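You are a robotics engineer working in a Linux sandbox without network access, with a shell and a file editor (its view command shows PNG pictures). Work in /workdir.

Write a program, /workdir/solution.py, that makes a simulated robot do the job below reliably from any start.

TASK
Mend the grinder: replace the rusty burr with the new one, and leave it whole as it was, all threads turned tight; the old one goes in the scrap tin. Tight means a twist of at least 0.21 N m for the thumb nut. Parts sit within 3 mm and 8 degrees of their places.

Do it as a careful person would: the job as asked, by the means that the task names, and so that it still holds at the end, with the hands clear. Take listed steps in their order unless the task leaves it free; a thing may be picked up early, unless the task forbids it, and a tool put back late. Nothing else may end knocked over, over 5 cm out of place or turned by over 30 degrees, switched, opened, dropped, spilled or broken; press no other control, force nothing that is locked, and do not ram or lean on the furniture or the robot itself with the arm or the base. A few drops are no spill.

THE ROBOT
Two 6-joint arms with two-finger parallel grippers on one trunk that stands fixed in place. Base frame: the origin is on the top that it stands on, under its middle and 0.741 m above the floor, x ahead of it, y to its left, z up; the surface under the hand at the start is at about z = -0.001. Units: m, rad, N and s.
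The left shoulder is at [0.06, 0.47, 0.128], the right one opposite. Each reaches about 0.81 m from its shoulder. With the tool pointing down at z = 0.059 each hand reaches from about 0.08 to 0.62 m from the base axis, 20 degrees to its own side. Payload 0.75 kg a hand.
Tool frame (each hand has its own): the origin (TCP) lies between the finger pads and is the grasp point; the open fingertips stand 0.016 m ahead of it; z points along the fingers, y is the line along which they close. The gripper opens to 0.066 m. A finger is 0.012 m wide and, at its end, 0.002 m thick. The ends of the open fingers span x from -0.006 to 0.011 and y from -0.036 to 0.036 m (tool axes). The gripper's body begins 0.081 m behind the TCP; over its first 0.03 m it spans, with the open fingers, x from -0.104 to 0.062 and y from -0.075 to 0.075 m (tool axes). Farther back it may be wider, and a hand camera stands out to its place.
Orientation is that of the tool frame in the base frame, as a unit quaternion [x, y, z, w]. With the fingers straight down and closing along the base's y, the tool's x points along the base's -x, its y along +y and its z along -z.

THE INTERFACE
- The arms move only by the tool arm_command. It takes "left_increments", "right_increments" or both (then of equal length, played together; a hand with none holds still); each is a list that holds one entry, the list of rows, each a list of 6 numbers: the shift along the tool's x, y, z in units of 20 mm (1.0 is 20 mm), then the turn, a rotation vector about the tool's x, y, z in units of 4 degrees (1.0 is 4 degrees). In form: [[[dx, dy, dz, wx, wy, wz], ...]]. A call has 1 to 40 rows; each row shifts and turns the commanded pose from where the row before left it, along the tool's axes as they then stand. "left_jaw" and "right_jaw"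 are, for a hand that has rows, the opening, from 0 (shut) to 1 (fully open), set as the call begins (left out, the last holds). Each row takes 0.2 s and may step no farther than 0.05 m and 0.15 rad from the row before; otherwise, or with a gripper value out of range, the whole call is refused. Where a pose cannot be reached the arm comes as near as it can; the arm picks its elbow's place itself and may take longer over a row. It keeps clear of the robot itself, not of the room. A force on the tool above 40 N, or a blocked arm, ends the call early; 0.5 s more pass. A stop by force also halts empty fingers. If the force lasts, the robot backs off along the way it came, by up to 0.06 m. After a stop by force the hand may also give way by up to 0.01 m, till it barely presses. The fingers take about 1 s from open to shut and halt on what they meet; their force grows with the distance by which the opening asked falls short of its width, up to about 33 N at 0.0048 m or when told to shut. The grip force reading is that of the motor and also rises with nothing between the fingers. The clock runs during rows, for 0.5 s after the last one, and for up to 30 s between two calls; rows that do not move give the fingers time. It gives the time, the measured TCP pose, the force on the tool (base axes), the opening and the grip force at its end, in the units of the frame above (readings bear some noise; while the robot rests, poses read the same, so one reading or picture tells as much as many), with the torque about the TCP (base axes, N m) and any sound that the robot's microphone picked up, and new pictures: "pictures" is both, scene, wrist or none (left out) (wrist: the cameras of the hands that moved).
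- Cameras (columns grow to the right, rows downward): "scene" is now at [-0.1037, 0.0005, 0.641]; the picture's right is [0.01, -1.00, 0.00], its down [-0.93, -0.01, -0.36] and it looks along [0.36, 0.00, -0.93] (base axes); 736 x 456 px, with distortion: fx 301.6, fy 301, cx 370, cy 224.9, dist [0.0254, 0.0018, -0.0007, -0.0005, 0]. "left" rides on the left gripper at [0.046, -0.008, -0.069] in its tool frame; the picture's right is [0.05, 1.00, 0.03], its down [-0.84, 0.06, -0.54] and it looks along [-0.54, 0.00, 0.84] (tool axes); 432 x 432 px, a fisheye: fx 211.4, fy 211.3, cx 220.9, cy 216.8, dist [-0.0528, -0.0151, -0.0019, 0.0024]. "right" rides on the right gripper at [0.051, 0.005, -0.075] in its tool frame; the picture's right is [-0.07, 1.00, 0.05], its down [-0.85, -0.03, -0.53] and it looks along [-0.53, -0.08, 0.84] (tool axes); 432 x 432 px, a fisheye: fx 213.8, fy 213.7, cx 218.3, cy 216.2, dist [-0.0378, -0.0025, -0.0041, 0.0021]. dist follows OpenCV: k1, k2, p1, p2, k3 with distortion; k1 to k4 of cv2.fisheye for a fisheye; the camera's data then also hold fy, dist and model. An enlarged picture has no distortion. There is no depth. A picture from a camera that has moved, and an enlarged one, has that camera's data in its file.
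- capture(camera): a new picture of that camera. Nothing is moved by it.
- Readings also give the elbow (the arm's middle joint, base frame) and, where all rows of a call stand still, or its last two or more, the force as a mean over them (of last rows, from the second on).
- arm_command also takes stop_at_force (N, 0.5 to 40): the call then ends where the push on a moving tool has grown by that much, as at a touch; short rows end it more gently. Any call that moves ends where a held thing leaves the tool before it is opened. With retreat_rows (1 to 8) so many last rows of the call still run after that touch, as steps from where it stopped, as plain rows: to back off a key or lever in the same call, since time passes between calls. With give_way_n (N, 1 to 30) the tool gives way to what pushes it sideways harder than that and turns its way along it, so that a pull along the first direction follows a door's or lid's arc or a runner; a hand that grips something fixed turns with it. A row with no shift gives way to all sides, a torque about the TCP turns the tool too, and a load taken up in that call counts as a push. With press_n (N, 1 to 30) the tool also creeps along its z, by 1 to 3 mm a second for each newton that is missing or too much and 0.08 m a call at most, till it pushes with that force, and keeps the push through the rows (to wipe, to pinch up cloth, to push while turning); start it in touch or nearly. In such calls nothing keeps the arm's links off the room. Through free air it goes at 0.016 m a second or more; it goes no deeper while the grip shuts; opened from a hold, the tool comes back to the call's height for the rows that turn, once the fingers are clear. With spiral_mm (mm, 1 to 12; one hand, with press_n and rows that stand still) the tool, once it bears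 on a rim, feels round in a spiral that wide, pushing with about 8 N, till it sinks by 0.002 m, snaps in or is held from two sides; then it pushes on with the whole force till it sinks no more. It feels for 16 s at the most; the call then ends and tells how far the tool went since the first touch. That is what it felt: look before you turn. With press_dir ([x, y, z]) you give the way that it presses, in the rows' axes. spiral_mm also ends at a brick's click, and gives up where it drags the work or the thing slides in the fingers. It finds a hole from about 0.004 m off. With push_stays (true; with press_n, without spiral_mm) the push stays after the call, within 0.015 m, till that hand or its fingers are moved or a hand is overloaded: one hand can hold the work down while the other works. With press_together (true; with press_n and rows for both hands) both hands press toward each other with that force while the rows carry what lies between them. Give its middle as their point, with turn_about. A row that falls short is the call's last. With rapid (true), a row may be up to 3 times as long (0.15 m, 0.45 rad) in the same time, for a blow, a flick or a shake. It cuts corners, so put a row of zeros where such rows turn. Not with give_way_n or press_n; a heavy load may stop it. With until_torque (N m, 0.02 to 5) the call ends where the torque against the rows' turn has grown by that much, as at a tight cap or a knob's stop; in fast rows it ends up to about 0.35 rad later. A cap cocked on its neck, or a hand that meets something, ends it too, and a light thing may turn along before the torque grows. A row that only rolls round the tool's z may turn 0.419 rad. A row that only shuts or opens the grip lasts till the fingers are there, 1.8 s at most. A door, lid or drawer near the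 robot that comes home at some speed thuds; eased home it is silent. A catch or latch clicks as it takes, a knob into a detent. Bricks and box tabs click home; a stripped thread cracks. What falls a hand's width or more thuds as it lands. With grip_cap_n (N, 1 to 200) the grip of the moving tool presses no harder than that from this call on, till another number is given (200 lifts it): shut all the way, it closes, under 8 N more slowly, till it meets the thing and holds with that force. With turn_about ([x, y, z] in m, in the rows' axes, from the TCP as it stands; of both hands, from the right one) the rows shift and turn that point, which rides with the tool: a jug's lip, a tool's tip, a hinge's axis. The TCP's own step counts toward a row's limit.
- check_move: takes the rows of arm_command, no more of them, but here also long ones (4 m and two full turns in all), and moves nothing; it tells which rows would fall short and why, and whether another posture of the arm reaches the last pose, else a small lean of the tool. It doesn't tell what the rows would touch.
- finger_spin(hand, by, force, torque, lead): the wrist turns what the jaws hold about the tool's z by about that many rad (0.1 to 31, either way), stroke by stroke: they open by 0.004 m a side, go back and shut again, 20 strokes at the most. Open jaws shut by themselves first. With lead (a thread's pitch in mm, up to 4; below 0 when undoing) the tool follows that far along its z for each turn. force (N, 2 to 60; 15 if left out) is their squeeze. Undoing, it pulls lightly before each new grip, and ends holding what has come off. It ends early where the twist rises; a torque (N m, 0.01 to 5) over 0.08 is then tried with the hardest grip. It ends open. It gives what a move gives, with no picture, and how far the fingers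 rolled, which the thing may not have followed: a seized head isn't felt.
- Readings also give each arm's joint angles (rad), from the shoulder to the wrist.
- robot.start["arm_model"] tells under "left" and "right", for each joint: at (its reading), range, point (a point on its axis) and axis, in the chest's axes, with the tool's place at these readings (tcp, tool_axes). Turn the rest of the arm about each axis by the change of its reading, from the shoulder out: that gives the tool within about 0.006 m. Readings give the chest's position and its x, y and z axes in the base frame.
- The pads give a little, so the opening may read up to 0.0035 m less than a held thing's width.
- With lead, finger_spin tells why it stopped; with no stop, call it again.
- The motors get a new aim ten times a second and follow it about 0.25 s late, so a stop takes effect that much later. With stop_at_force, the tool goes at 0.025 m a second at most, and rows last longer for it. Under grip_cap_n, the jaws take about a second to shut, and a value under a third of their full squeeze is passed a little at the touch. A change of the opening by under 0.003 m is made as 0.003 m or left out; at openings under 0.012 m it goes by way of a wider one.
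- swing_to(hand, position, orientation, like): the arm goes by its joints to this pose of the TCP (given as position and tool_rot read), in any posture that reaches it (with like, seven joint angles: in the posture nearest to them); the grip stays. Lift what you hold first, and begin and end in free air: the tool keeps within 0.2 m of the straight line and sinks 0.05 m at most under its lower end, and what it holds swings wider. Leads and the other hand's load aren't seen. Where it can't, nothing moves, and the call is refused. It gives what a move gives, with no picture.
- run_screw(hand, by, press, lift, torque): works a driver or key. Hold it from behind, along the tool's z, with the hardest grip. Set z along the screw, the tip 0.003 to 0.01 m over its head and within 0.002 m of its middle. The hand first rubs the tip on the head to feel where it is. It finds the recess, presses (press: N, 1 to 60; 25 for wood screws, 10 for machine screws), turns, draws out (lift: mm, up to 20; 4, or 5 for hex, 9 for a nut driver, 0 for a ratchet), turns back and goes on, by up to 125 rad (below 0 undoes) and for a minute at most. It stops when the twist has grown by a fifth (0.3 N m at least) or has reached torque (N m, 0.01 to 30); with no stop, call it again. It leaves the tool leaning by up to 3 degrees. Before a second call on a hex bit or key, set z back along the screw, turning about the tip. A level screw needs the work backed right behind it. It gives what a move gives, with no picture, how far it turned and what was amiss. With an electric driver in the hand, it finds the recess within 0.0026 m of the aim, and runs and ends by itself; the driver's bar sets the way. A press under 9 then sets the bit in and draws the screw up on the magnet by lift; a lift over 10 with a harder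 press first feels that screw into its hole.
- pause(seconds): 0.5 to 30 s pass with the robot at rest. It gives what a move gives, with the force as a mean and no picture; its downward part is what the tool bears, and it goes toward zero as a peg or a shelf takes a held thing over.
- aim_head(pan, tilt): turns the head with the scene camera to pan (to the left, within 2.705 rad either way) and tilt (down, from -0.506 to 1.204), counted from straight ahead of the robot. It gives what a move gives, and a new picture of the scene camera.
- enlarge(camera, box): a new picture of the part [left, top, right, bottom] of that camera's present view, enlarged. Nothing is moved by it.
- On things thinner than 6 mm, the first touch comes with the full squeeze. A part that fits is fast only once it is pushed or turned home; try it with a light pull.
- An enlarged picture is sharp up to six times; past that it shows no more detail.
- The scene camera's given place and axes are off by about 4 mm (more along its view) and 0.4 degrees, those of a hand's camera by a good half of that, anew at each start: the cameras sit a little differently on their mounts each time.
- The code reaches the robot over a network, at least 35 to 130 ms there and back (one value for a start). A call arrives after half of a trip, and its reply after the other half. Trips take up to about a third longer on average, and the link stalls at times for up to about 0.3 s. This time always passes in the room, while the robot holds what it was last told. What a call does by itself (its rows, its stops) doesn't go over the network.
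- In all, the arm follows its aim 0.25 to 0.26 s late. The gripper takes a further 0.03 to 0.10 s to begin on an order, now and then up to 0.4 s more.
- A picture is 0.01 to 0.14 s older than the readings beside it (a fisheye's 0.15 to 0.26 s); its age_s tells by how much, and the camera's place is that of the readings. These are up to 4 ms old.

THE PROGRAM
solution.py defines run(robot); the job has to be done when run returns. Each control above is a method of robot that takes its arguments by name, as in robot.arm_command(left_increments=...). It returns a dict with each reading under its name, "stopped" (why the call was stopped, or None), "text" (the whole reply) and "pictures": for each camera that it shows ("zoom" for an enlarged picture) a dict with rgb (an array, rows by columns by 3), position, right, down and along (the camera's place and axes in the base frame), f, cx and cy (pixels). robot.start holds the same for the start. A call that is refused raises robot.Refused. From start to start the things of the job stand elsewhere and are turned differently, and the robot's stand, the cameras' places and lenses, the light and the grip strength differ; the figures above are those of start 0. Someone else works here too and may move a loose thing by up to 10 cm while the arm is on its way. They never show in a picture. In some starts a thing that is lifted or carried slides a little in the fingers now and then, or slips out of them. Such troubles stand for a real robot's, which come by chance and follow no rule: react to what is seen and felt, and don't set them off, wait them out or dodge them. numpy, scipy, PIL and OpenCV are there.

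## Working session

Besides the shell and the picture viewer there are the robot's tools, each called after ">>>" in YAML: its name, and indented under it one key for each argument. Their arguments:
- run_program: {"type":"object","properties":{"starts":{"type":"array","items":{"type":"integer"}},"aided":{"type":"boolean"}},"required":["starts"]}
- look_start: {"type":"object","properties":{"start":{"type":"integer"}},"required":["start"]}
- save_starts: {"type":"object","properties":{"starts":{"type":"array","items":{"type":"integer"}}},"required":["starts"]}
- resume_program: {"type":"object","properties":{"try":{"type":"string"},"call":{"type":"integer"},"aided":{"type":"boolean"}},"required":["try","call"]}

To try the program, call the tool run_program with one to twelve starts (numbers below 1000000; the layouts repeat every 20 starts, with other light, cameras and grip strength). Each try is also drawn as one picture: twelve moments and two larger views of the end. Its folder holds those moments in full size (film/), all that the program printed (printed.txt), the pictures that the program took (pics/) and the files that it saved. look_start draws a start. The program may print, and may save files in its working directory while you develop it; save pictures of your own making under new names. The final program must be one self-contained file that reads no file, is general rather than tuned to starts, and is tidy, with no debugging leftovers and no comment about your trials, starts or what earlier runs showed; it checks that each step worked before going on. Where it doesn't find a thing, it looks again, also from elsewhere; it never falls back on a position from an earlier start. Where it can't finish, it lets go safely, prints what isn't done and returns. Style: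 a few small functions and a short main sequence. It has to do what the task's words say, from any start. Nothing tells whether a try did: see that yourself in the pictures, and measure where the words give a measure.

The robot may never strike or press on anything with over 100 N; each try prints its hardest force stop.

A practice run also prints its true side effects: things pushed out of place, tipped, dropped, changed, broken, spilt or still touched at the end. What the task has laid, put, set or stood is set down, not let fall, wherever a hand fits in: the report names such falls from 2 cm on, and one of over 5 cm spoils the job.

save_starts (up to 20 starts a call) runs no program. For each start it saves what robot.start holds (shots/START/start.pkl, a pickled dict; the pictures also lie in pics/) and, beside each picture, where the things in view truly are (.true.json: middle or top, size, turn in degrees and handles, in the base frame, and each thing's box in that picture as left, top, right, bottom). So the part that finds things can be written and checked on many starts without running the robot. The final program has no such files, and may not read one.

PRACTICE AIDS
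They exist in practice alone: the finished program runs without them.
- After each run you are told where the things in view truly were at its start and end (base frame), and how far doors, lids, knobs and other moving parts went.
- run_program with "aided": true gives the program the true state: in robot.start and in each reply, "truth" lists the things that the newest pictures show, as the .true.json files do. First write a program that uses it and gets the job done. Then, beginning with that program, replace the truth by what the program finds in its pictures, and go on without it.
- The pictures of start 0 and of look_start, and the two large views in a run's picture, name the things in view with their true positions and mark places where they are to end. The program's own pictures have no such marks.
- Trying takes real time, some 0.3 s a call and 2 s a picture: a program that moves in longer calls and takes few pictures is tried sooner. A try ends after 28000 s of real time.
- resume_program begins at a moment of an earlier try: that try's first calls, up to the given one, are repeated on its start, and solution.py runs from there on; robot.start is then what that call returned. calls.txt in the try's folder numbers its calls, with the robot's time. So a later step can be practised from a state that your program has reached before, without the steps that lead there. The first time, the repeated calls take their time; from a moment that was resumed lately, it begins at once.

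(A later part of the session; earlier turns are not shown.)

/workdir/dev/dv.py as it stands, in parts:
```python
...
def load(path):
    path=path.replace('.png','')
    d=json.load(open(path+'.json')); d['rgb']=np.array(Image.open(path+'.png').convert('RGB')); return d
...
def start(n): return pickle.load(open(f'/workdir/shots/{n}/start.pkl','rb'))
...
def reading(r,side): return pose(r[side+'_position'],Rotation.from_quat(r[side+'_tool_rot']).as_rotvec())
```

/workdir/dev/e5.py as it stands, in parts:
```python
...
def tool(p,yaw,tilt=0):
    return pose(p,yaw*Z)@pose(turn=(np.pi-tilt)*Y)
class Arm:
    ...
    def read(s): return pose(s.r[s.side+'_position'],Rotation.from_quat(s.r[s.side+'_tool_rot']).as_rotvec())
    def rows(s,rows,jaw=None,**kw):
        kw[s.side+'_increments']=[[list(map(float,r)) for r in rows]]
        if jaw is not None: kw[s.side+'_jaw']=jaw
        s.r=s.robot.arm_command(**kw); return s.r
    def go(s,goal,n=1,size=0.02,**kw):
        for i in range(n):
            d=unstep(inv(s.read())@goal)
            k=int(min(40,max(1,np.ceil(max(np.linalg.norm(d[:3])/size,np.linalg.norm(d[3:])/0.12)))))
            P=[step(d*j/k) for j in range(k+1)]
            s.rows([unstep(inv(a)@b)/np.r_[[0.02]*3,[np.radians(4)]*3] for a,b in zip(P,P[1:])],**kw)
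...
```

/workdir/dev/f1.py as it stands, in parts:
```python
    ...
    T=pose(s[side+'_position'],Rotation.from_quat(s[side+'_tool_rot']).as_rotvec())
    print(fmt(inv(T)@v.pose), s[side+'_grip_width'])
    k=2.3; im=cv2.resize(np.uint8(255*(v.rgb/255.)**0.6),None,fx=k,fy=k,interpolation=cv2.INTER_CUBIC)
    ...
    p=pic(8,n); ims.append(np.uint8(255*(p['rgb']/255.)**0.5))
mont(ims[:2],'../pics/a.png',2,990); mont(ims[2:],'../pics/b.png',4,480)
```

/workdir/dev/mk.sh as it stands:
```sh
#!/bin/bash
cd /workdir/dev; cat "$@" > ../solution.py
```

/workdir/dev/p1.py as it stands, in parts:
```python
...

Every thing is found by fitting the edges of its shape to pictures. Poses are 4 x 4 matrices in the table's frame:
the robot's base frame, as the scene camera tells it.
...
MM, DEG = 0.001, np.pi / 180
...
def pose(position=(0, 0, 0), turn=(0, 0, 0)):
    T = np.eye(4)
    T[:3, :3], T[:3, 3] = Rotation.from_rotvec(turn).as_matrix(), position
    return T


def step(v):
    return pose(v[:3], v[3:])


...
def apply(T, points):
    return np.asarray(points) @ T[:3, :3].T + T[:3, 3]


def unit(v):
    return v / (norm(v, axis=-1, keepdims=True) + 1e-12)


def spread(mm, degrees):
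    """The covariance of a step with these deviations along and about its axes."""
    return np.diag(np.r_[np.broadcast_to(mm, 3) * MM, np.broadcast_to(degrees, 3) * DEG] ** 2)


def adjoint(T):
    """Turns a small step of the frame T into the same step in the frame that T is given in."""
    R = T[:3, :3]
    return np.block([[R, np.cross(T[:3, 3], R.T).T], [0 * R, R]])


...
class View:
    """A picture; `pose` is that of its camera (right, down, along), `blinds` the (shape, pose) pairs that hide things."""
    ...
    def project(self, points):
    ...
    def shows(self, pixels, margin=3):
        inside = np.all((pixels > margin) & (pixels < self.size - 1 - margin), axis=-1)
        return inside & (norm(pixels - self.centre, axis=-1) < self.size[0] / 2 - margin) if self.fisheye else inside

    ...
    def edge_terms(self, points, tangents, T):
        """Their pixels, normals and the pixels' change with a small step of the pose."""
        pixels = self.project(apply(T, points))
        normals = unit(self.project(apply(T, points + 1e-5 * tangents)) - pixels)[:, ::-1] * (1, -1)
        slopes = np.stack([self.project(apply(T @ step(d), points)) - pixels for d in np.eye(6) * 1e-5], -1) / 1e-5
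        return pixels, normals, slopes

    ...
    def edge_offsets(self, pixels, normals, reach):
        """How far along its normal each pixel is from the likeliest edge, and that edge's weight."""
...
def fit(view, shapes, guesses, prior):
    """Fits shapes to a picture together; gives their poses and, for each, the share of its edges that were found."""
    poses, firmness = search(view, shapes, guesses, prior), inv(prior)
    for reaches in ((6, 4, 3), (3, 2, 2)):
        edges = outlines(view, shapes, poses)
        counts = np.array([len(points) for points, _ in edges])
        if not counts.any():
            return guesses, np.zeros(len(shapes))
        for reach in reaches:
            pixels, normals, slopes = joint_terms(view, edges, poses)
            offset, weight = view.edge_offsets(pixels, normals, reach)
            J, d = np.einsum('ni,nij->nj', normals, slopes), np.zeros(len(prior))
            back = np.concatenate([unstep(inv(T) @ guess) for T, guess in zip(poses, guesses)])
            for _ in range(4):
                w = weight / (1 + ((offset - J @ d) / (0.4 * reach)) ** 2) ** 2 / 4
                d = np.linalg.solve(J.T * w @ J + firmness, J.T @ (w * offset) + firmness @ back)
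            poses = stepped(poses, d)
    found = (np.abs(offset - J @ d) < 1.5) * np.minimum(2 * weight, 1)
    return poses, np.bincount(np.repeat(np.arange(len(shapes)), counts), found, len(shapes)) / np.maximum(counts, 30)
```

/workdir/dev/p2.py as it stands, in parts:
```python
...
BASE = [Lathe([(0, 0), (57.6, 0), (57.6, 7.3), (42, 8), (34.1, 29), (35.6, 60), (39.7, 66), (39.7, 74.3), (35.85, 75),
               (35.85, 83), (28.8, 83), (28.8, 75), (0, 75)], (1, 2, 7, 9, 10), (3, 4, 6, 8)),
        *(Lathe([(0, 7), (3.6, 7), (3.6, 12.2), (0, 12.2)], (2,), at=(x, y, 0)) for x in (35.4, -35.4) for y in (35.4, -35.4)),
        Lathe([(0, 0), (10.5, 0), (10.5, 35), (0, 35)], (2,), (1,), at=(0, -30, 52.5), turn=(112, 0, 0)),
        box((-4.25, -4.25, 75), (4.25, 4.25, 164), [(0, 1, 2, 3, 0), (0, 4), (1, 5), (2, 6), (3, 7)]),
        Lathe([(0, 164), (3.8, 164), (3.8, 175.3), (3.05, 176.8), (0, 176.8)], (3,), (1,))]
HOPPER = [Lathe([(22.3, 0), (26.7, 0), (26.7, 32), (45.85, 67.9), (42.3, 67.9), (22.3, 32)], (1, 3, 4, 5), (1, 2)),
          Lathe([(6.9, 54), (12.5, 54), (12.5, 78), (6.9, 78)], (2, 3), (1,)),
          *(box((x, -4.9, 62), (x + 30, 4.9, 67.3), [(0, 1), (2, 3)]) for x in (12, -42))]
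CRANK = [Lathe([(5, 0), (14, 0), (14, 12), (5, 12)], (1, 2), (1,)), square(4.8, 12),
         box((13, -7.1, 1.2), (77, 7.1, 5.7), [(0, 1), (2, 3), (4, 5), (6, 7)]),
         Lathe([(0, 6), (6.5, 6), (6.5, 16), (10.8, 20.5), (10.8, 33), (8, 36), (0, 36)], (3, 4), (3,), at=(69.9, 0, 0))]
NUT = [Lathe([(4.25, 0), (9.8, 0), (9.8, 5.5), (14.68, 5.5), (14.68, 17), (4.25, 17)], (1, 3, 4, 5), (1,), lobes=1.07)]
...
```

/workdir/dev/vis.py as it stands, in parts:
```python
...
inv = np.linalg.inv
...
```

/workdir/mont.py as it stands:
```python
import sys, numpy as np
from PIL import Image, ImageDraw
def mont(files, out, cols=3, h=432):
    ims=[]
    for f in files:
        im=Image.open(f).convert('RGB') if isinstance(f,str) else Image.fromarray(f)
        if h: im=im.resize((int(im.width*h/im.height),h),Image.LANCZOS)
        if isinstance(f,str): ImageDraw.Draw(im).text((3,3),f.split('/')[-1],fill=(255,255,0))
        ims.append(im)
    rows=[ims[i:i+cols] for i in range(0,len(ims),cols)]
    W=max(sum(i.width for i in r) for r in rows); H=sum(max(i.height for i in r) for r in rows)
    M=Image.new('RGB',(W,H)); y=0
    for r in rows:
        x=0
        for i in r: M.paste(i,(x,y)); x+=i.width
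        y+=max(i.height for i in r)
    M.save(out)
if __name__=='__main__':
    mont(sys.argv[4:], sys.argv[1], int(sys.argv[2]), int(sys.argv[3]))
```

```bash
cd /workdir/dev && ls ../runs/010_start1 && cat > f2.py <<'E'
from dv import *
for st in (1,5,7,10,12,15):
    G,LOG=pickle.load(open(f'../runs/010_start{st}/log.pkl','rb'))
    print('start',st)
    for l in LOG:
        if l['tag']=='servo': print('  ',np.linalg.norm(l['errs'][:,:3],axis=1).round(1), l['errs'][:,3])
        if l['tag']=='servo' and st==7 and 0: print(l['errs'].T)
    for l in LOG:
        if l['tag']=='grinder':
            Tr=reading(l['r'],'right'); v=View(l['pic'],Tr@l['mount'])
            shapes=[BASE,HOPPER,CRANK,NUT]; poses=[G@pose(z*MM*Z) for z in (0,75,153,166)]
            A=np.vstack([adjoint(inv(T)@Tr) for T in poses])
            prior=A@spread(7,3)@A.T+block_diag(spread(.01,.01),spread([.4,.4,.1],[.3,.3,2]),spread([.3,.3,1],[1,4,3]),spread([.2,.2,1.5],[.5,.5,25]))
            t0=time.time(); P,q=fit(v,shapes,poses,prior)
            Tt=G@inv(P[0])@Tr
            print('  ',q.round(2),((Tt-Tr)[:3,3]*1000).round(1),np.degrees(Rotation.from_matrix(Tt[:3,:3]@Tr[:3,:3].T).as_rotvec()).round(2),'stud',((apply(P[0],(0,0,.177))-apply(G,(0,0,.177)))*1000).round(2),round(time.time()-t0,1))
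E
python3 f2.py
```

```text
calls.txt
film
film.png
log.pkl
pics
printed.txt
solution.py
start 1
   [3.5 2.3 1.9 0.3 0.3 0.4 1.6 1.4 2.  1.3] [0.4 0.2 0.1 0.2 0.3 0.3 0.2 0.2 0.3 0.3]
   [1.6 0.8 1.  1.1 2.2 1.2 0.9 0.3 1.3 1.2] [0.2 0.4 0.2 0.3 0.3 0.2 0.3 0.3 0.2 0.4]
   [1.9 1.9 4.5 2.4 3.2 1.5 1.5 2.2 2.5 2.8] [0.1 0.2 0.1 0.2 0.5 0.3 0.2 0.5 0.3 0.7]
   [7.7 0.9 1.2 2.1 1.5 1.2 1.4 2.3 0.9 0.8] [0.9 0.4 0.3 0.6 0.4 0.2 0.3 0.7 0.3 0.3]
   [1.7 1.3 1.7 2.  1.5 0.9 1.5 1.2 1.2 0.9] [0.1 0.1 0.4 0.3 0.3 0.4 0.3 0.2 0.3 0.1]
   [3.9 0.9 1.3 1.2 1.2 1.3 1.3 1.4 1.3 0.9] [0.5 0.2 0.2 0.4 0.4 0.4 0.3 0.2 0.3 0.3]
   [0.9  0.97 0.86 0.89] [-3.5 -1.9  3.4] [ 1.02  2.73 -1.5 ] stud [ 6.32  0.96 -3.27] 0.5
   [0.93 0.98 0.79 0.93] [-3.9 -2.1  3.2] [ 0.87  2.89 -1.34] stud [ 7.41  1.47 -2.35] 0.4
   [0.89 0.97 0.8  0.93] [-3.9 -2.1  3.5] [ 0.89  2.73 -1.46] stud [ 7.22  1.48 -2.61] 0.4
   [0.87 0.98 0.83 0.95] [-3.5 -1.7  3.4] [ 0.87  2.88 -1.56] stud [ 6.74  1.03 -2.96] 0.4
   [0.87 0.99 0.81 0.94] [-3.6 -1.9  3.3] [ 0.97  2.74 -1.55] stud [ 6.69  1.03 -2.83] 0.4
   [0.94 0.97 0.75 0.93] [-3.6 -2.1  3.6] [ 0.9   2.87 -1.4 ] stud [ 7.05  1.44 -2.65] 0.4
start 5
   [3.3 2.2 1.6 1.4 0.5 0.3 0.4 1.  1.1 1.4] [0.3 0.2 0.1 0.1 0.1 0.1 0.  0.1 0.1 0.1]
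   [4.9 1.9 2.1 2.3 2.7 2.4 1.9 1.2 0.9 0.8] [0.5 0.5 0.2 0.8 0.1 0.2 0.5 0.2 0.2 0.2]
   [1.  1.4 2.5 2.4 0.7 2.1 1.7 0.8 0.6 0.7] [0.4 0.4 0.2 0.2 0.2 0.5 0.4 0.2 0.  0.1]
   [2.8 1.5 2.3 2.7 1.2 1.  1.1 1.4 2.  1.9] [0.3 0.3 0.2 0.5 0.4 0.1 0.5 0.3 0.4 0.4]
   [1.4 2.9 1.9 1.5 1.  0.3 0.2 1.4 1.7 1.6] [0.3 0.6 0.6 0.4 0.1 0.1 0.2 0.4 0.2 0.2]
   [5.2 0.6 0.5 1.2 2.9 1.9 3.6 3.9 3.5 0.9] [0.8 0.2 0.2 0.3 0.3 0.2 0.5 0.7 0.6 0.2]
   [0.85 0.95 0.89 0.87] [ 7.9 -9.8 -1.7] [-2.03  1.04  2.48] stud [-6.35 12.08  2.03] 0.4
   [0.92 0.92 0.87 0.87] [  7.8 -10.1  -1.6] [-2.06  0.85  2.53] stud [-6.68 12.28  1.8 ] 0.4
   [0.92 0.91 0.87 0.87] [  7.7 -10.3  -1.4] [-2.05  0.79  2.53] stud [-6.7  12.43  1.6 ] 0.4
   [0.96 0.82 0.89 0.88] [ 7.5 -9.9 -0.5] [-2.08  0.92  2.4 ] stud [-6.91 12.01  0.27] 0.3
   [0.96 0.81 0.9  0.88] [ 7.7 -9.9 -0.5] [-2.    0.93  2.52] stud [-6.87 12.3   0.23] 0.3
   [0.93 0.81 0.8  0.9 ] [  7.6 -10.1  -0.4] [-2.1   0.76  2.89] stud [-7.44 12.17 -0.05] 0.3
start 7
   [4.6 4.8 4.9 2.1 1.6 1.6 1.5 2.7 3.  3.4] [0.5 0.7 0.4 0.4 0.2 0.2 0.2 0.5 0.7 0.8]
   [6.2 2.3 2.3 2.3 1.2 3.4 4.2 3.9 1.  2.2] [0.8 0.4 0.4 0.2 0.3 0.4 0.7 0.5 0.2 0.3]
   [2.1 2.  2.2 2.2 2.8 1.1 1.7 1.4 1.4 1. ] [0.3 0.4 0.5 0.4 0.2 0.2 0.5 0.4 0.4 0.2]
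   [5.4 1.8 2.7 1.6 1.2 0.4 2.2 2.3 2.4 2.2] [1.2 0.4 0.4 0.2 0.1 0.3 0.2 0.2 0.2 0.8]
   [1.9 1.  0.8 0.2 2.  1.9 2.  1.1 1.1 1.2] [0.3 0.1 0.2 0.2 0.3 0.3 0.4 0.3 0.3 0.3]
   [3.1 1.2 0.5 1.  1.  0.9 1.4 2.3 2.1 2.5] [0.3 0.2 0.1 0.1 0.1 0.4 0.3 0.2 0.2 0.2]
   [0.81 0.96 0.79 0.9 ] [ 0.3 -0.9  1.9] [-1.08 -2.1   3.14] stud [-2.41  2.28 -1.75] 0.4
   [0.84 0.97 0.71 0.88] [-0.  -1.2  1.9] [-1.06 -2.16  3.08] stud [-2.94  2.05 -2.37] 0.4
   [0.88 0.96 0.72 0.9 ] [-0.  -0.8  1.8] [-1.01 -2.19  3.  ] stud [-2.87  1.52 -2.26] 0.4
   [0.85 0.95 0.82 0.91] [-0.1 -1.1  2.2] [-0.89 -2.14  3.21] stud [-2.67  1.91 -2.43] 0.4
   [0.86 0.95 0.79 0.91] [-0.  -1.   2.1] [-0.92 -2.19  3.23] stud [-2.87  2.04 -2.27] 0.4
   [0.83 0.94 0.87 0.92] [-0.4 -0.9  1.9] [-0.95 -2.22  3.02] stud [-2.93  1.66 -2.38] 0.4
start 10
   [2.4 2.1 2.1 3.3 3.8 3.4 2.2 1.7 0.5 2. ] [0.7 0.4 0.3 0.4 0.7 0.5 0.3 0.1 0.5 0.4]
   [3.9 4.8 2.5 1.9 1.5 2.3 2.8 2.9 2.9 0.8] [0.8 0.4 0.4 0.3 0.6 0.4 0.5 0.4 0.5 0.4]
   [1.9 2.4 2.3 2.8 3.3 2.1 1.5 1.  1.5 1.7] [0.2 0.5 0.5 0.4 0.5 0.4 0.4 0.3 0.4 0.5]
   [2.5 1.5 1.2 1.4 1.3 1.3 0.9 1.  1.  1. ] [0.4 0.5 0.2 0.2 0.2 0.3 0.2 0.1 0.1 0.1]
   [1.8 0.7 1.7 1.7 2.3 2.4 3.6 1.3 0.8 2.6] [0.1 0.3 0.1 0.1 0.2 0.4 0.4 0.3 0.4 0.2]
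   [2.9 1.3 0.8 0.8 1.2 3.4 3.5 3.7 0.6 0.6] [0.5 0.1 0.2 0.2 0.2 0.4 0.5 0.5 0.5 0.3]
   [0.88 0.95 0.97 0.91] [  6.1 -13.9  -3. ] [-2.12  3.59 -0.78] stud [-2.86 15.85  3.14] 0.4
   [0.94 0.99 0.85 0.9 ] [  6.5 -13.7  -3.1] [-2.44  3.41 -0.61] stud [-2.81 16.5   3.8 ] 0.4
   [0.95 0.99 0.83 0.92] [  6.5 -14.   -3. ] [-2.38  3.36 -0.59] stud [-2.95 16.63  3.66] 0.4
   [0.93 0.93 0.91 0.93] [  6.4 -14.2  -2.4] [-2.26  3.37 -0.5 ] stud [-3.35 16.2   2.11] 0.3
   [0.92 0.95 0.91 0.95] [  6.3 -14.   -2.5] [-2.18  3.4  -0.63] stud [-3.27 15.92  2.2 ] 0.4
   [0.93 0.99 0.77 0.93] [  6.7 -14.   -2.9] [-2.39  3.37 -0.66] stud [-3.47 16.21  2.67] 0.4
start 12
   [3.5 5.1 4.1 3.8 2.  1.5 1.6 3.8 4.2 3.7] [0.3 0.4 0.2 0.7 0.3 0.1 0.1 0.5 1.  0.6]
   [2.9 0.9 2.  2.1 2.2 2.6 2.7 0.8 1.  0.8] [0.3 0.3 0.3 0.4 0.2 0.5 0.6 0.7 0.1 0.1]
   [1.9 1.5 1.3 0.7 0.6 0.6 1.8 3.1 3.2 1.3] [0.4 0.6 0.2 0.2 0.2 0.3 0.3 0.1 0.2 0.4]
   [5.2 2.7 3.6 1.1 1.  1.3 1.5 1.1 1.2 1.1] [1.1 0.4 0.6 0.3 0.3 0.2 0.2 0.1 0.1 0.2]
   [4.2 1.5 1.9 1.7 1.8 2.3 2.7 2.6 1.2 1.1] [0.5 0.2 0.4 0.3 0.3 0.5 0.7 0.5 0.2 0.1]
   [4.2 0.7 0.9 1.9 1.6 2.  2.6 2.8 2.1 2.9] [0.5 0.3 0.3 0.4 0.3 0.2 0.4 0.6 0.4 0.6]
   [0.9  0.96 0.77 0.86] [-9.5  6.5  1. ] [ 3.12 -1.93  2.42] stud [  7.15 -10.12  -0.83] 0.4
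   [0.89 0.94 0.78 0.87] [-9.8  6.6  1.4] [ 3.24 -1.89  2.58] stud [  6.93 -11.28  -1.11] 0.4
   [0.85 0.95 0.78 0.88] [-9.9  6.6  1.3] [ 3.24 -1.92  2.49] stud [  6.81 -11.24  -0.95] 0.4
   [0.97 0.82 0.75 0.88] [-9.7  6.6  1.6] [ 3.18 -1.98  2.52] stud [  6.78 -10.03  -0.6 ] 0.3
   [0.94 0.83 0.62 0.87] [-9.8  6.7  2.1] [ 3.15 -1.97  2.57] stud [  6.88 -10.14  -1.24] 0.3
   [0.97 0.8  0.86 0.91] [-10.    6.9   1.8] [ 3.21 -1.99  2.39] stud [  6.83 -10.63  -0.7 ] 0.3
start 15
   [3.9 4.7 4.4 1.4 1.1 1.7 2.6 2.4 0.3 1.5] [0.4 0.3 0.6 0.3 0.1 0.1 0.7 0.6 0.1 0.4]
   [5.8 1.4 1.4 3.4 3.4 4.1 0.9 3.3 2.4 1.3] [0.5 0.5 0.2 0.2 0.2 0.8 0.3 0.7 0.6 0.1]
   [2.1 2.3 2.8 1.6 1.6 1.9 1.6 2.3 2.1 2.3] [0.1 0.2 0.3 0.3 0.2 0.6 0.1 0.1 0.2 0.4]
   [4.3 0.7 0.5 0.7 0.9 1.7 1.2 1.  1.  2.3] [0.3 0.4 0.4 0.4 0.3 0.5 0.4 0.3 0.3 0.2]
   [4.3 0.7 1.1 1.2 0.6 0.4 0.4 0.4 0.7 0.1] [0.2 0.1 0.2 0.3 0.3 0.2 0.2 0.2 0.1 0.1]
   [12.   1.2  1.1  0.9  1.2  1.4  3.7  3.8  2.4  0.6] [1.6 0.4 0.3 0.3 0.3 0.3 0.3 0.7 0.4 0.1]
   [0.87 0.98 0.65 0.79] [ 4.  -7.1  3.2] [ 0.92  4.71 -3.94] stud [ 0.42  6.1  -3.34] 0.4
   [0.91 0.98 0.71 0.86] [ 4.8 -7.6  3.2] [ 0.81  4.8  -3.82] stud [ 0.93  7.2  -2.46] 0.4
   [0.92 0.97 0.69 0.87] [ 4.6 -7.5  3.3] [ 0.82  4.72 -3.91] stud [ 0.87  7.15 -2.58] 0.4
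   [0.89 0.94 0.74 0.85] [ 4.1 -7.4  3.7] [ 0.96  4.68 -3.8 ] stud [ 1.18  6.32 -3.61] 0.3
   [0.88 0.97 0.75 0.86] [ 3.9 -7.4  3.4] [ 0.98  4.69 -3.94] stud [ 1.36  6.24 -3.52] 0.4
   [0.87 0.86 0.89 0.65] [ 3.1 -7.4  3.9] [ 0.98  4.45 -3.47] stud [ 2.45  6.72 -3.2 ] 0.3
```

```bash
cd /workdir/dev && sed -n '1,/^LOG=/p' e5.py > e6.py && cat >> e6.py <<'E'
def run(robot):
    import pickle
    R=Arm(robot,'right'); P=tool([0.27,-0.17,0.25],0.96,0.1)
    R.go(tool([0.25,-0.36,0.33],0)); R.go(P,2)
    def mv(d,tag,n=1):
        v=R.read()[:3,:3].T@np.array(d)*MM/0.02
        R.rows([[*v,0,0,0]]*n); LOG.append((tag,np.array(d)*n,R.read(),R.r['right_joint angles'],R.r['right_ft_force'],R.r['t']))
    rad=np.array([np.cos(.96),np.sin(.96),0]); tan=np.cross(Z,rad)
    for i in range(4): mv([0,0,0],'rest')
    for tag,d in (('tan',tan),('rad',rad),('z',Z)):
        for s,n in ((1,16),(-1,24),(1,16)):
            for i in range(n): mv(0.5*s*d,tag)
        for i in range(3): mv([0,0,0],'rest',5)
    pickle.dump((robot.start['arm_model'],LOG),open('log.pkl','wb'))
E
./mk.sh p1.py p2.py e6.py
```

```text
(no output)
```

>>> run_program:
  starts: [12]
  aided: true

```text
start 12: the program ran to its end; ended at 154 s after 184 calls; force stops 0; side effects: none; picture: runs/011_start12/film.png
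truly, at the start (base frame, m): new burr middle [0.068, -0.196, 0.012], turned 13.0 degrees; brass hopper middle [0.149, 0.002, 0.104], turned -87.0 degrees; grinder handle middle [0.15, -0.031, 0.161], turned -87.0 degrees; thumb nut middle [0.149, 0.002, 0.164], turned -87.0 degrees; rusty burr middle [0.149, 0.002, 0.087], turned -87.0 degrees; scrap tin top [0.183, 0.158, -0.006], turned -96.0 degrees; scrap tin middle [0.183, 0.158, 0.004], turned -96.0 degrees; leaflet middle [0.434, -0.321, 0.123], turned -98.0 degrees
truly, at the end (base frame, m): new burr middle [0.068, -0.196, 0.012], turned 13.0 degrees; brass hopper middle [0.149, 0.002, 0.104], turned -87.0 degrees; grinder handle middle [0.15, -0.031, 0.161], turned -87.0 degrees; thumb nut middle [0.149, 0.002, 0.164], turned -87.0 degrees; rusty burr middle [0.149, 0.002, 0.087], turned -87.0 degrees; scrap tin top [0.183, 0.158, -0.006], turned -96.0 degrees; leaflet middle [0.434, -0.321, 0.123], turned -98.0 degrees; scrap tin middle [0.183, 0.158, 0.004], turned -96.0 degrees
```

```bash
cd /workdir/dev && cat > f3.py <<'E'
from dv import *
am,LOG=pickle.load(open('../runs/011_start12/log.pkl','rb'))
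print(json.dumps(am['right']))
rad=np.array([np.cos(.96),np.sin(.96),0]); B=np.array([rad,np.cross(Z,rad),Z])
T0=LOG[0][2]; c=np.zeros(3); q0=np.array(LOG[0][3])
for i,(tag,d,T,q,F,t) in enumerate(LOG):
    c=c+d
    if i<62 or i%2: print(tag,(B@c).round(1),(B@(T-T0)[:3,3]*1000).round(1),np.delete(np.round((q-q0)*1000),2).astype(int),(B@F).round(0))
E
python3 f3.py
```

```text
{"at": [1.04493, 0.2337, 0.0, 0.94475, 0.0014, 1.97903, 1.03934], "range": [[-3.05433, 3.05433], [-1.81514, 1.22173], [0.0, 0.0], [0.03491, 3.10669], [-3.05433, 3.05433], [-1.8326, 2.19911], [-3.05433, 3.05433]], "point": [[0.06, -0.47, -0.048], [0.06, -0.47, 0.0], [0.06, -0.47, 0.0], [0.124, -0.3598, 0.2781], [0.2167, -0.2, 0.3545], [0.2631, -0.12, 0.3928], [0.2622, -0.1214, 0.288]], "axis": [[0.0, 0.0, 1.0], [-0.8649, 0.502, 0.0], [0.0, 0.0, 0.0], [-0.8649, 0.502, 0.0], [0.4638, 0.7992, 0.3823], [-0.8651, 0.5015, 0.0012], [-0.0091, -0.0133, -0.9999]], "slides": [false, false, false, false, false, false, false], "tcp": [0.2614, -0.1227, 0.1931], "tool_axes": [[-1.0, -0.0052, 0.0084], [-0.0053, 0.9999, -0.0132], [-0.0083, -0.0133, -0.9999]]}
rest [0. 0. 0.] [0. 0. 0.] [0 0 0 0 0 0] [-8.  1. -4.]
rest [0. 0. 0.] [0. 0. 0.] [0 0 0 0 0 0] [-8. -0. -4.]
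rest [0. 0. 0.] [0. 0. 0.] [0 0 0 0 0 0] [-8.  0. -4.]
rest [0. 0. 0.] [0. 0. 0.] [0 0 0 0 0 0] [-8.  0. -4.]
tan [-0.   0.5  0. ] [0. 0. 0.] [0 0 0 0 0 0] [-8.  0. -4.]
tan [-0.  1.  0.] [ 0.6 -0.   0.1] [ 0  1 -1  0  0  0] [-9.  0. -4.]
tan [0.  1.5 0. ] [ 0.6 -0.   0.1] [ 0  1 -1  0  0  0] [-7.  0. -4.]
tan [-0.  2.  0.] [0.6 0.3 0. ] [ 0  1 -1  0  0  0] [-7. -1. -3.]
tan [-0.   2.5  0. ] [0.6 0.3 0. ] [ 0  1 -1  0  0  0] [-7. -0. -3.]
tan [0. 3. 0.] [1.  0.9 0.4] [ 2  1 -3  0  0  0] [-8. -0. -4.]
tan [0.  3.5 0. ] [0.9 2.4 0.4] [ 7  1 -3  0  0  4] [-5. -0. -3.]
tan [-0.  4.  0.] [0.9 2.6 0.4] [ 7  1 -3  0  0  5] [-4. -0. -1.]
tan [0.  4.5 0. ] [0.9 2.6 0.4] [ 7  1 -3  0  0  5] [-5.  1. -1.]
tan [-0.  5.  0.] [1.1 3.8 0.3] [10  1 -3  0  0  9] [-3.  0.  0.]
tan [-0.   5.5  0. ] [1.1 4.2 0.3] [10  1 -3  0  0  9] [-4.  0. -2.]
tan [0. 6. 0.] [0.6 4.7 0.4] [12  1 -3  0  0 10] [-4.  0. -2.]
tan [0.  6.5 0. ] [0.6 5.2 0.4] [14  1 -3  0  0 12] [-4. -1. -2.]
tan [0. 7. 0.] [0.8 5.8 0.2] [16  1 -3  0  0 14] [-4. -0. -1.]
tan [0.  7.5 0. ] [0.8 6.4 0.2] [16  1 -3  0  0 14] [-5. -0. -1.]
tan [0. 8. 0.] [0.8 6.9 0.2] [17  1 -3  0  0 17] [-5. -0. -3.]
tan [0.  7.5 0. ] [0.8 6.9 0.2] [17  1 -3  0  0 17] [-4. -0. -2.]
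tan [0. 7. 0.] [0.8 6.9 0.2] [17  1 -3  0  0 17] [-7. -1. -2.]
tan [0.  6.5 0. ] [0.8 6.9 0.2] [17  1 -3  0  0 17] [-5. -0. -3.]
tan [0. 6. 0.] [0.9 7.  0.2] [17  1 -3  0  0 17] [-5.  0. -1.]
tan [-0.   5.5  0. ] [0.9 7.  0.2] [17  1 -3  0  0 17] [-4.  1. -1.]
tan [-0.  5.  0.] [1.  5.9 0.2] [16  1 -3  0  0 16] [-6.  1. -4.]
tan [-0.   4.5  0. ] [0.9 5.2 0.5] [14  1 -3  0  0 14] [-8.  0. -5.]
tan [-0.  4.  0.] [0.9 5.2 0.5] [14  1 -3  0  0 14] [-7. -0. -4.]
tan [-0.   3.5  0. ] [1.1 4.  0.7] [10  1 -3  0  0 10] [-5.  0. -3.]
tan [-0.  3.  0.] [1.1 4.  0.7] [10  1 -3  0  0 10] [-5.  1. -2.]
tan [-0.   2.5  0. ] [0.9 2.9 0.4] [ 9  1 -3  0  0  7] [-6. -0. -2.]
tan [-0.  2.  0.] [0.9 2.8 0.4] [ 7  1 -3  0  0  7] [-5.  0. -2.]
tan [-0.   1.5  0. ] [1.1 1.7 0.5] [ 3  1 -3  0  0  4] [-7.  1. -2.]
tan [-0.  1.  0.] [1.1 1.6 0.5] [ 3  1 -3  0  0  4] [-5.  0. -2.]
tan [-0.   0.5  0. ] [1.1 1.2 0.5] [ 3  1 -3  0  0  2] [-5.  1. -2.]
tan [-0.  0.  0.] [1.1 0.5 0.5] [ 2  1 -3  0  0  0] [-6. -1. -3.]
tan [-0.  -0.5  0. ] [ 1.1 -0.1  0.5] [ 0  1 -3  0  0  0] [-5. -0. -2.]
tan [-0. -1.  0.] [ 1.3 -0.6  0.5] [-2  1 -3  2  0 -3] [-4.  0. -2.]
tan [-0.  -1.5  0. ] [ 1.3 -1.2  0.5] [-4  1 -5  2  0 -3] [-5.  0. -2.]
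tan [-0. -2.  0.] [ 1.1 -1.4  0.5] [-5  1 -5  2  0 -5] [-5. -0. -2.]
tan [-0.  -2.5  0. ] [ 1.1 -1.8  0.5] [-5  1 -5  2  0 -7] [-4. -0. -2.]
tan [-0. -3.  0.] [ 1.2 -2.3  0.5] [-7  1 -5  2  0 -7] [-4.  0. -2.]
tan [-0.  -3.5  0. ] [ 1.2 -2.3  0.5] [-7  1 -5  2  0 -7] [-5.  1. -2.]
tan [-0. -4.  0.] [ 1.2 -2.6  0.5] [-9  1 -5  2  0 -9] [-5.  1. -2.]
tan [-0.  -3.5  0. ] [ 1.2 -2.8  0.5] [-9  1 -5  2  0 -9] [-5. -1. -2.]
tan [-0. -3.  0.] [ 1.2 -2.8  0.5] [-9  1 -5  2  0 -9] [-5.  0. -1.]
tan [-0.  -2.5  0. ] [ 1.2 -2.8  0.5] [-9  1 -5  2  0 -9] [-4.  0. -2.]
tan [-0. -2.  0.] [ 1.2 -2.8  0.5] [-9  1 -5  2  0 -9] [-3.  0. -2.]
tan [-0.  -1.5  0. ] [ 1.1 -2.6  0.5] [-9  1 -5  2  0 -9] [-5.  1. -2.]
tan [-0. -1.  0.] [ 1.1 -2.6  0.5] [-9  1 -5  2  0 -9] [-5. -1. -2.]
tan [-0.  -0.5  0. ] [ 1.3 -1.7  0.6] [-5  1 -3  2  0 -7] [-3. -1. -2.]
tan [-0.  0.  0.] [ 1.2 -1.6  0.6] [-5  1 -3  2  0 -7] [-4. -0. -2.]
tan [-0.   0.5  0. ] [ 1.1 -0.3  0.7] [-2  1 -3  2  0 -3] [-4. -1. -2.]
tan [-0.  1.  0.] [ 1.1 -0.1  0.7] [-2  1 -3  2  0 -3] [-4.  0. -1.]
tan [-0.   1.5  0. ] [ 1.1 -0.1  0.7] [-2  1 -3  2  0 -3] [-5.  0. -2.]
tan [-0.  2.  0.] [1.2 1.3 0.7] [ 2  1 -3  2  0  0] [-3. -1. -1.]
tan [-0.   2.5  0. ] [1.2 1.3 0.7] [ 2  1 -3  2  0  0] [-3.  0. -0.]
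tan [-0.  3.  0.] [1.2 1.7 0.7] [ 3  1 -3  2  0  2] [-4.  0. -3.]
tan [-0.   3.5  0. ] [1.3 1.8 0.7] [ 3  1 -3  2  0  2] [-5. -1. -2.]
tan [-0.  4.  0.] [1.3 2.1 0.7] [ 5  1 -3  2  0  4] [-4. -0. -2.]
rest [-0.  4.  0.] [1.  2.1 0.5] [ 5  1 -3  2  0  4] [-5. -0. -2.]
rest [-0.  4.  0.] [1.  2.1 0.5] [ 5  1 -3  2  0  4] [-4. -1. -1.]
rad [0.5 4.  0. ] [1.  2.1 0.5] [ 5  1 -3  2  0  4] [-4. -1. -2.]
rad [1.5 4.  0. ] [ 1.2  3.5 -0.1] [ 9  3 -3  2  0  7] [-7. -0. -4.]
rad [2.5 4.  0. ] [2.6 3.5 0.2] [ 9  7 -8  2  0  7] [-7. -0. -4.]
rad [3.5 4.  0. ] [ 3.3  3.4 -0.3] [  9  10 -12   2   0   7] [-8. -0. -4.]
rad [4.5 4.  0. ] [4.9 3.7 0.1] [  9  14 -15   2   0   7] [-9. -0. -4.]
rad [5.5 4.  0. ] [ 6.2  3.6 -0.5] [  9  19 -21   2   0   7] [-7. -1. -4.]
rad [6.5 4.  0. ] [7.4 3.9 0.3] [  9  21 -26   2   0   7] [-8. -0. -5.]
rad [7.5 4.  0. ] [8.3 3.7 0.1] [  9  24 -29   2   0   7] [-8. -0. -6.]
rad [7.5 4.  0. ] [9.2 3.9 0.6] [  9  26 -33   2   0   7] [-8. -0. -5.]
rad [6.5 4.  0. ] [9.2 3.9 0.5] [  9  26 -33   2   0   7] [-3.  0. -2.]
rad [5.5 4.  0. ] [9.3 3.8 0.5] [  9  26 -33   2   0   7] [3. 0. 1.]
rad [4.5 4.  0. ] [9.3 3.8 0.5] [  9  26 -33   2   0   7] [5. 0. 2.]
rad [3.5 4.  0. ] [9.2 3.8 0.5] [  9  26 -31   2   0   7] [7. 0. 4.]
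rad [2.5 4.  0. ] [9.2 3.8 0.5] [  9  26 -31   2   0   7] [7. 0. 3.]
rad [1.5 4.  0. ] [ 7.5  3.7 -1.6] [  9  24 -24   2   0   7] [10. -1.  3.]
rad [0.5 4.  0. ] [ 7.5  3.8 -1.6] [  9  24 -24   2   0   7] [10.  0.  3.]
rad [-0.5  4.   0. ] [ 5.4  3.6 -1.9] [  9  19 -15   2   0   7] [10. -1.  5.]
rad [-1.5  4.   0. ] [ 4.   3.7 -2.4] [  9  15 -10   2   0   7] [10.  0.  5.]
rad [-2.5  4.   0. ] [ 3.4  3.7 -2. ] [ 9 12 -8  2  0  7] [10. -0.  4.]
rad [-3.5  4.   0. ] [ 2.1  3.4 -2.3] [ 9  8 -3  2 -2  7] [ 9. -0.  4.]
rad [-3.5  4.   0. ] [ 1.3  3.1 -1.9] [ 9  5  0  2 -2  7] [9. 0. 4.]
rad [-2.5  4.   0. ] [ 1.3  3.2 -1.9] [ 9  5  0  2 -2  7] [ 2. -0. -1.]
rad [-1.5  4.   0. ] [ 1.3  3.2 -1.8] [ 9  5  0  2 -2  7] [-2.  1. -3.]
rad [-0.5  4.   0. ] [ 1.5  3.3 -1.6] [ 9  5 -1  2 -2  7] [-5. -0. -5.]
rad [0.5 4.  0. ] [ 1.5  3.6 -1.2] [ 9  5 -1  2 -2  7] [-7. -1. -4.]
rad [1.5 4.  0. ] [ 2.1  3.6 -0.3] [ 9  5 -5  2 -2  7] [-7.  0. -6.]
rad [2.5 4.  0. ] [3.2 3.7 0.3] [  9   7 -10   2  -2   7] [-8.  1. -5.]
rad [3.5 4.  0. ] [4.5 3.5 0.1] [  9  12 -14   2  -2   7] [-8.  0. -5.]
rest [4. 4. 0.] [5.3 3.6 0.7] [  9  14 -17   2  -2   7] [-7.  1. -4.]
rest [4. 4. 0.] [5.3 3.6 0.7] [  9  14 -17   2  -2   7] [-9. -0. -6.]
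z [4. 4. 1.] [5.5 3.6 1.6] [  9  14 -21   2   0   7] [-7. -0. -6.]
z [4. 4. 2.] [5.7 3.7 2.2] [  9  14 -24   2   3   7] [-9. -0. -6.]
z [4. 4. 3.] [5.8 3.8 3.2] [  9  15 -29   2   7   7] [-8. -1. -6.]
z [4. 4. 4.] [6.  3.7 4.3] [  9  17 -33   2  10   7] [-8.  1. -6.]
z [4. 4. 5.] [6.  3.7 5.2] [  9  17 -36   2  14   7] [-8.  0. -6.]
z [4. 4. 6.] [6.1 3.7 6. ] [  9  17 -42   2  17   7] [-9.  1. -6.]
z [4. 4. 7.] [6.2 3.9 7.6] [  9  17 -45   2  21   7] [-9.  0. -7.]
z [4. 4. 8.] [6.3 3.8 8. ] [  9  19 -47   2  23   7] [-9. -1. -7.]
z [4. 4. 7.] [6.3 3.8 8. ] [  9  19 -47   2  23   7] [-8. -0. -5.]
z [4. 4. 6.] [6.5 3.8 7.8] [  9  19 -47   2  23   7] [-1.  0.  0.]
z [4. 4. 5.] [6.5 3.8 7.8] [  9  19 -47   2  23   7] [-2. -1. -1.]
z [4. 4. 4.] [6.8 3.8 7.8] [  9  19 -47   2  21   7] [ 1. -0.  3.]
z [4. 4. 3.] [7.3 3.5 6.6] [  9  19 -43   2  16   7] [3. 1. 5.]
z [4. 4. 2.] [7.2 3.5 6.2] [  9  19 -42   2  16   7] [ 4. -0.  5.]
z [4. 4. 1.] [7.1 3.8 5.4] [  9  19 -40   2  10   7] [4. 0. 4.]
z [4. 4. 0.] [7.1 3.6 4. ] [  9  19 -35   2   7   7] [4. 0. 5.]
z [ 4.  4. -1.] [7.2 3.7 2.3] [  9  19 -29   2   2   7] [ 4. -0.  5.]
z [ 4.  4. -2.] [7.3 3.7 1.8] [  9  19 -28   2   0   7] [3. 0. 4.]
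z [ 4.  4. -3.] [7.8 3.7 1.2] [  9  19 -26   2  -4   7] [ 4. -0.  4.]
z [ 4.  4. -4.] [ 7.3  3.8 -1.1] [  9  19 -19   2  -9   7] [4. 1. 5.]
z [ 4.  4. -3.] [ 7.3  3.8 -1.2] [  9  19 -19   2  -9   7] [2. 0. 2.]
z [ 4.  4. -2.] [ 7.3  3.8 -1.2] [  9  19 -19   2  -9   7] [-1.  0. -2.]
z [ 4.  4. -1.] [ 6.9  3.7 -1.2] [  9  19 -19   2  -7   7] [-3.  0. -2.]
z [4. 4. 0.] [ 6.5  3.7 -1.1] [  9  19 -19   2  -4   7] [-4.  0. -4.]
z [4. 4. 1.] [ 6.   3.7 -0.9] [  9  19 -19   2   0   7] [-5.  0. -5.]
z [4. 4. 2.] [6.3 3.8 1.4] [  9  19 -28   2   5   7] [-6. -0. -6.]
z [4. 4. 3.] [5.9 3.5 2.3] [  9  19 -29   2   9   7] [-7. -1. -6.]
z [4. 4. 4.] [6.3 3.8 3.2] [  9  19 -33   2  10   7] [-7. -1. -6.]
rest [4. 4. 4.] [6.3 3.8 3.2] [  9  19 -33   2  10   7] [-7.  0. -6.]
```

```bash
cd /workdir/dev && cat > f4.py <<'E'
from dv import *
from scipy.optimize import least_squares
obs=[]; mounts=[]
for st in (1,5,7,10,12,15):
    G,LOG=pickle.load(open(f'../runs/010_start{st}/log.pkl','rb'))
    for side in ('left','right'):
        ls=[l for l in LOG if l['tag']=='finger' and l['side']==side]; mounts.append(ls[0]['mount'])
        for l in ls: obs.append((len(mounts)-1,View(l['pic'],l['mount']),l['r'][side+'_grip_width']))
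for st in range(20):
    if st in (1,5,7,10,12,15): continue
    s=start(st)
    for side in ('left','right'):
        v=View(s['pictures'][side]); v.pose=inv(reading(s,side))@v.pose; mounts.append(v.pose); obs.append((len(mounts)-1,v,s[side+'_grip_width']))
print([o[2] for o in obs[:36]], obs[0][1].size)
def lines(c,w):
    P=[];Tn=[]
    for sg in (1,-1):
        A,B,C,D=(c.reshape(4,3)*MM+w/2*Y)*[1,sg,1]
        for a,b,n in ((A,C,12),(A,B,5),(B,D,12)):
            P.append(a+np.outer((np.arange(n)+.7)/(n+.4),b-a)); Tn.append(np.tile(unit(b-a),(n,1)))
    return np.vstack(P),np.vstack(Tn)
c0=np.array([[7,2,16],[-4,0,16],[20,14,-20],[-7,0,-20]],float).ravel(); c=c0.copy(); d=np.zeros((len(mounts),6))
sig=np.r_[[2*MM]*3,[0.25*DEG]*3]
for it,reach in enumerate((16,16,12,12,8,8,5,5,3,3,2,2)):
    rows=[];rhs=[]
    for m,v,w in obs:
        T=step(d[m]); P,Tn=lines(c,w); px,nr,sl=v.edge_terms(P,Tn,T)
        off,wt=v.edge_offsets(px,nr,max(2,int(reach*v.f[0]/400))); wt=wt*v.shows(px)/(1+(off/(0.5*reach))**2)**2
        J=np.zeros((len(P),12+6*len(mounts)))
        for k in range(12):
            e=np.zeros(12); e[k]=0.01; J[:,k]=np.sum((v.project(apply(T,lines(c+e,w)[0]))-px)*nr,1)/0.01
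        J[:,12+6*m:18+6*m]=np.einsum('ni,nij->nj',nr,sl)*sig
        rows.append(J*np.sqrt(wt)[:,None]); rhs.append(off*np.sqrt(wt))
    J=np.vstack(rows); r=np.concatenate(rhs)
    pw=np.r_[1/np.array([5,3,3, 5,3,3, 10,10,.01, 10,3,.01]),np.ones(6*len(mounts))]
    x=np.linalg.solve(J.T@J+np.diag(pw**2),J.T@r-pw**2*np.r_[c-c0,(d/sig).ravel()])
    c+=x[:12]; d+=x[12:].reshape(-1,6)*sig
    print(it,c.round(1),np.sqrt(np.mean(r**2)).round(2))
print((d[:,:3]*1000).round(1)[:14].T, d.std(0)*[1e3,1e3,1e3,57,57,57])
ims=[]
for m,v,w in obs[:3]+obs[9:12]+obs[40:42]:
    im=cv2.resize(np.uint8(255*(v.rgb/255.)**.6),None,fx=2,fy=2); 
    for p in v.project(apply(step(d[m]),lines(c,w)[0])): cv2.circle(im,tuple(np.int32(p*2+1)),2,(255,0,0),-1)
    ims.append(im)
mont(ims,'../pics/a.png',4,480)
E
python3 f4.py
```

```text
[0.066, 0.0399, 0.0171, 0.066, 0.0399, 0.0171, 0.0659, 0.0402, 0.0172, 0.0659, 0.0402, 0.0172, 0.066, 0.04, 0.017, 0.066, 0.04, 0.017, 0.066, 0.0399, 0.017, 0.066, 0.0399, 0.017, 0.066, 0.0401, 0.017, 0.066, 0.0401, 0.017, 0.066, 0.04, 0.017, 0.066, 0.04, 0.017] [432 432]
0 [  7.8   0.4  17.2  -2.9   0.5  15.3  18.5  16.2 -20.   -9.6   1.6 -20. ] 2.56
1 [  8.7   0.   17.5  -1.4   0.2  15.6  17.5  16.3 -20.  -12.3   3.  -20. ] 1.77
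2 [  9.3   0.   17.   -0.7  -0.1  16.1  17.   16.8 -20.  -13.6   3.5 -20. ] 0.93
3 [  9.5   0.   16.7  -0.6  -0.1  16.1  16.7  17.  -20.  -13.8   3.6 -20. ] 0.68
4 [  9.6   0.   16.6  -0.6  -0.2  16.   16.5  17.4 -20.  -13.9   3.7 -20. ] 0.48
5 [  9.5   0.   16.7  -0.5  -0.2  16.   16.5  17.5 -20.  -14.    3.7 -20. ] 0.46
6 [  9.5   0.1  16.6  -0.6  -0.1  16.   16.4  17.7 -20.  -13.8   3.6 -20. ] 0.31
7 [  9.5   0.1  16.7  -0.6  -0.1  16.   16.3  17.7 -20.  -13.9   3.6 -20. ] 0.27
8 [  9.5   0.1  16.8  -0.6  -0.1  16.   16.3  17.8 -20.  -13.9   3.6 -20. ] 0.18
9 [  9.5   0.1  16.8  -0.6  -0.1  16.   16.3  17.8 -20.  -13.9   3.6 -20. ] 0.17
10 [  9.5   0.1  16.8  -0.6  -0.1  16.   16.3  17.8 -20.  -13.9   3.6 -20. ] 0.15
11 [  9.5   0.1  16.8  -0.6  -0.1  16.   16.3  17.8 -20.  -13.9   3.6 -20. ] 0.15
[[-2.3 -1.   4.3 -0.3  0.7 -1.9  4.1 -1.6  0.4 -4.9  3.7 -1.3 -2.6  0.5]
 [ 2.9  0.4 -1.7  1.1 -0.3  0.7  2.2  1.9  0.1 -0.1 -0.1  1.6  0.2 -0.6]
 [-1.1  1.6 -3.7 -0.1  0.2  2.9 -3.6  1.3 -2.2 -0.7 -1.3  1.8  1.7 -4.1]] [2.1007 1.2669 2.4559 0.0798 0.0579 0.1184]
```

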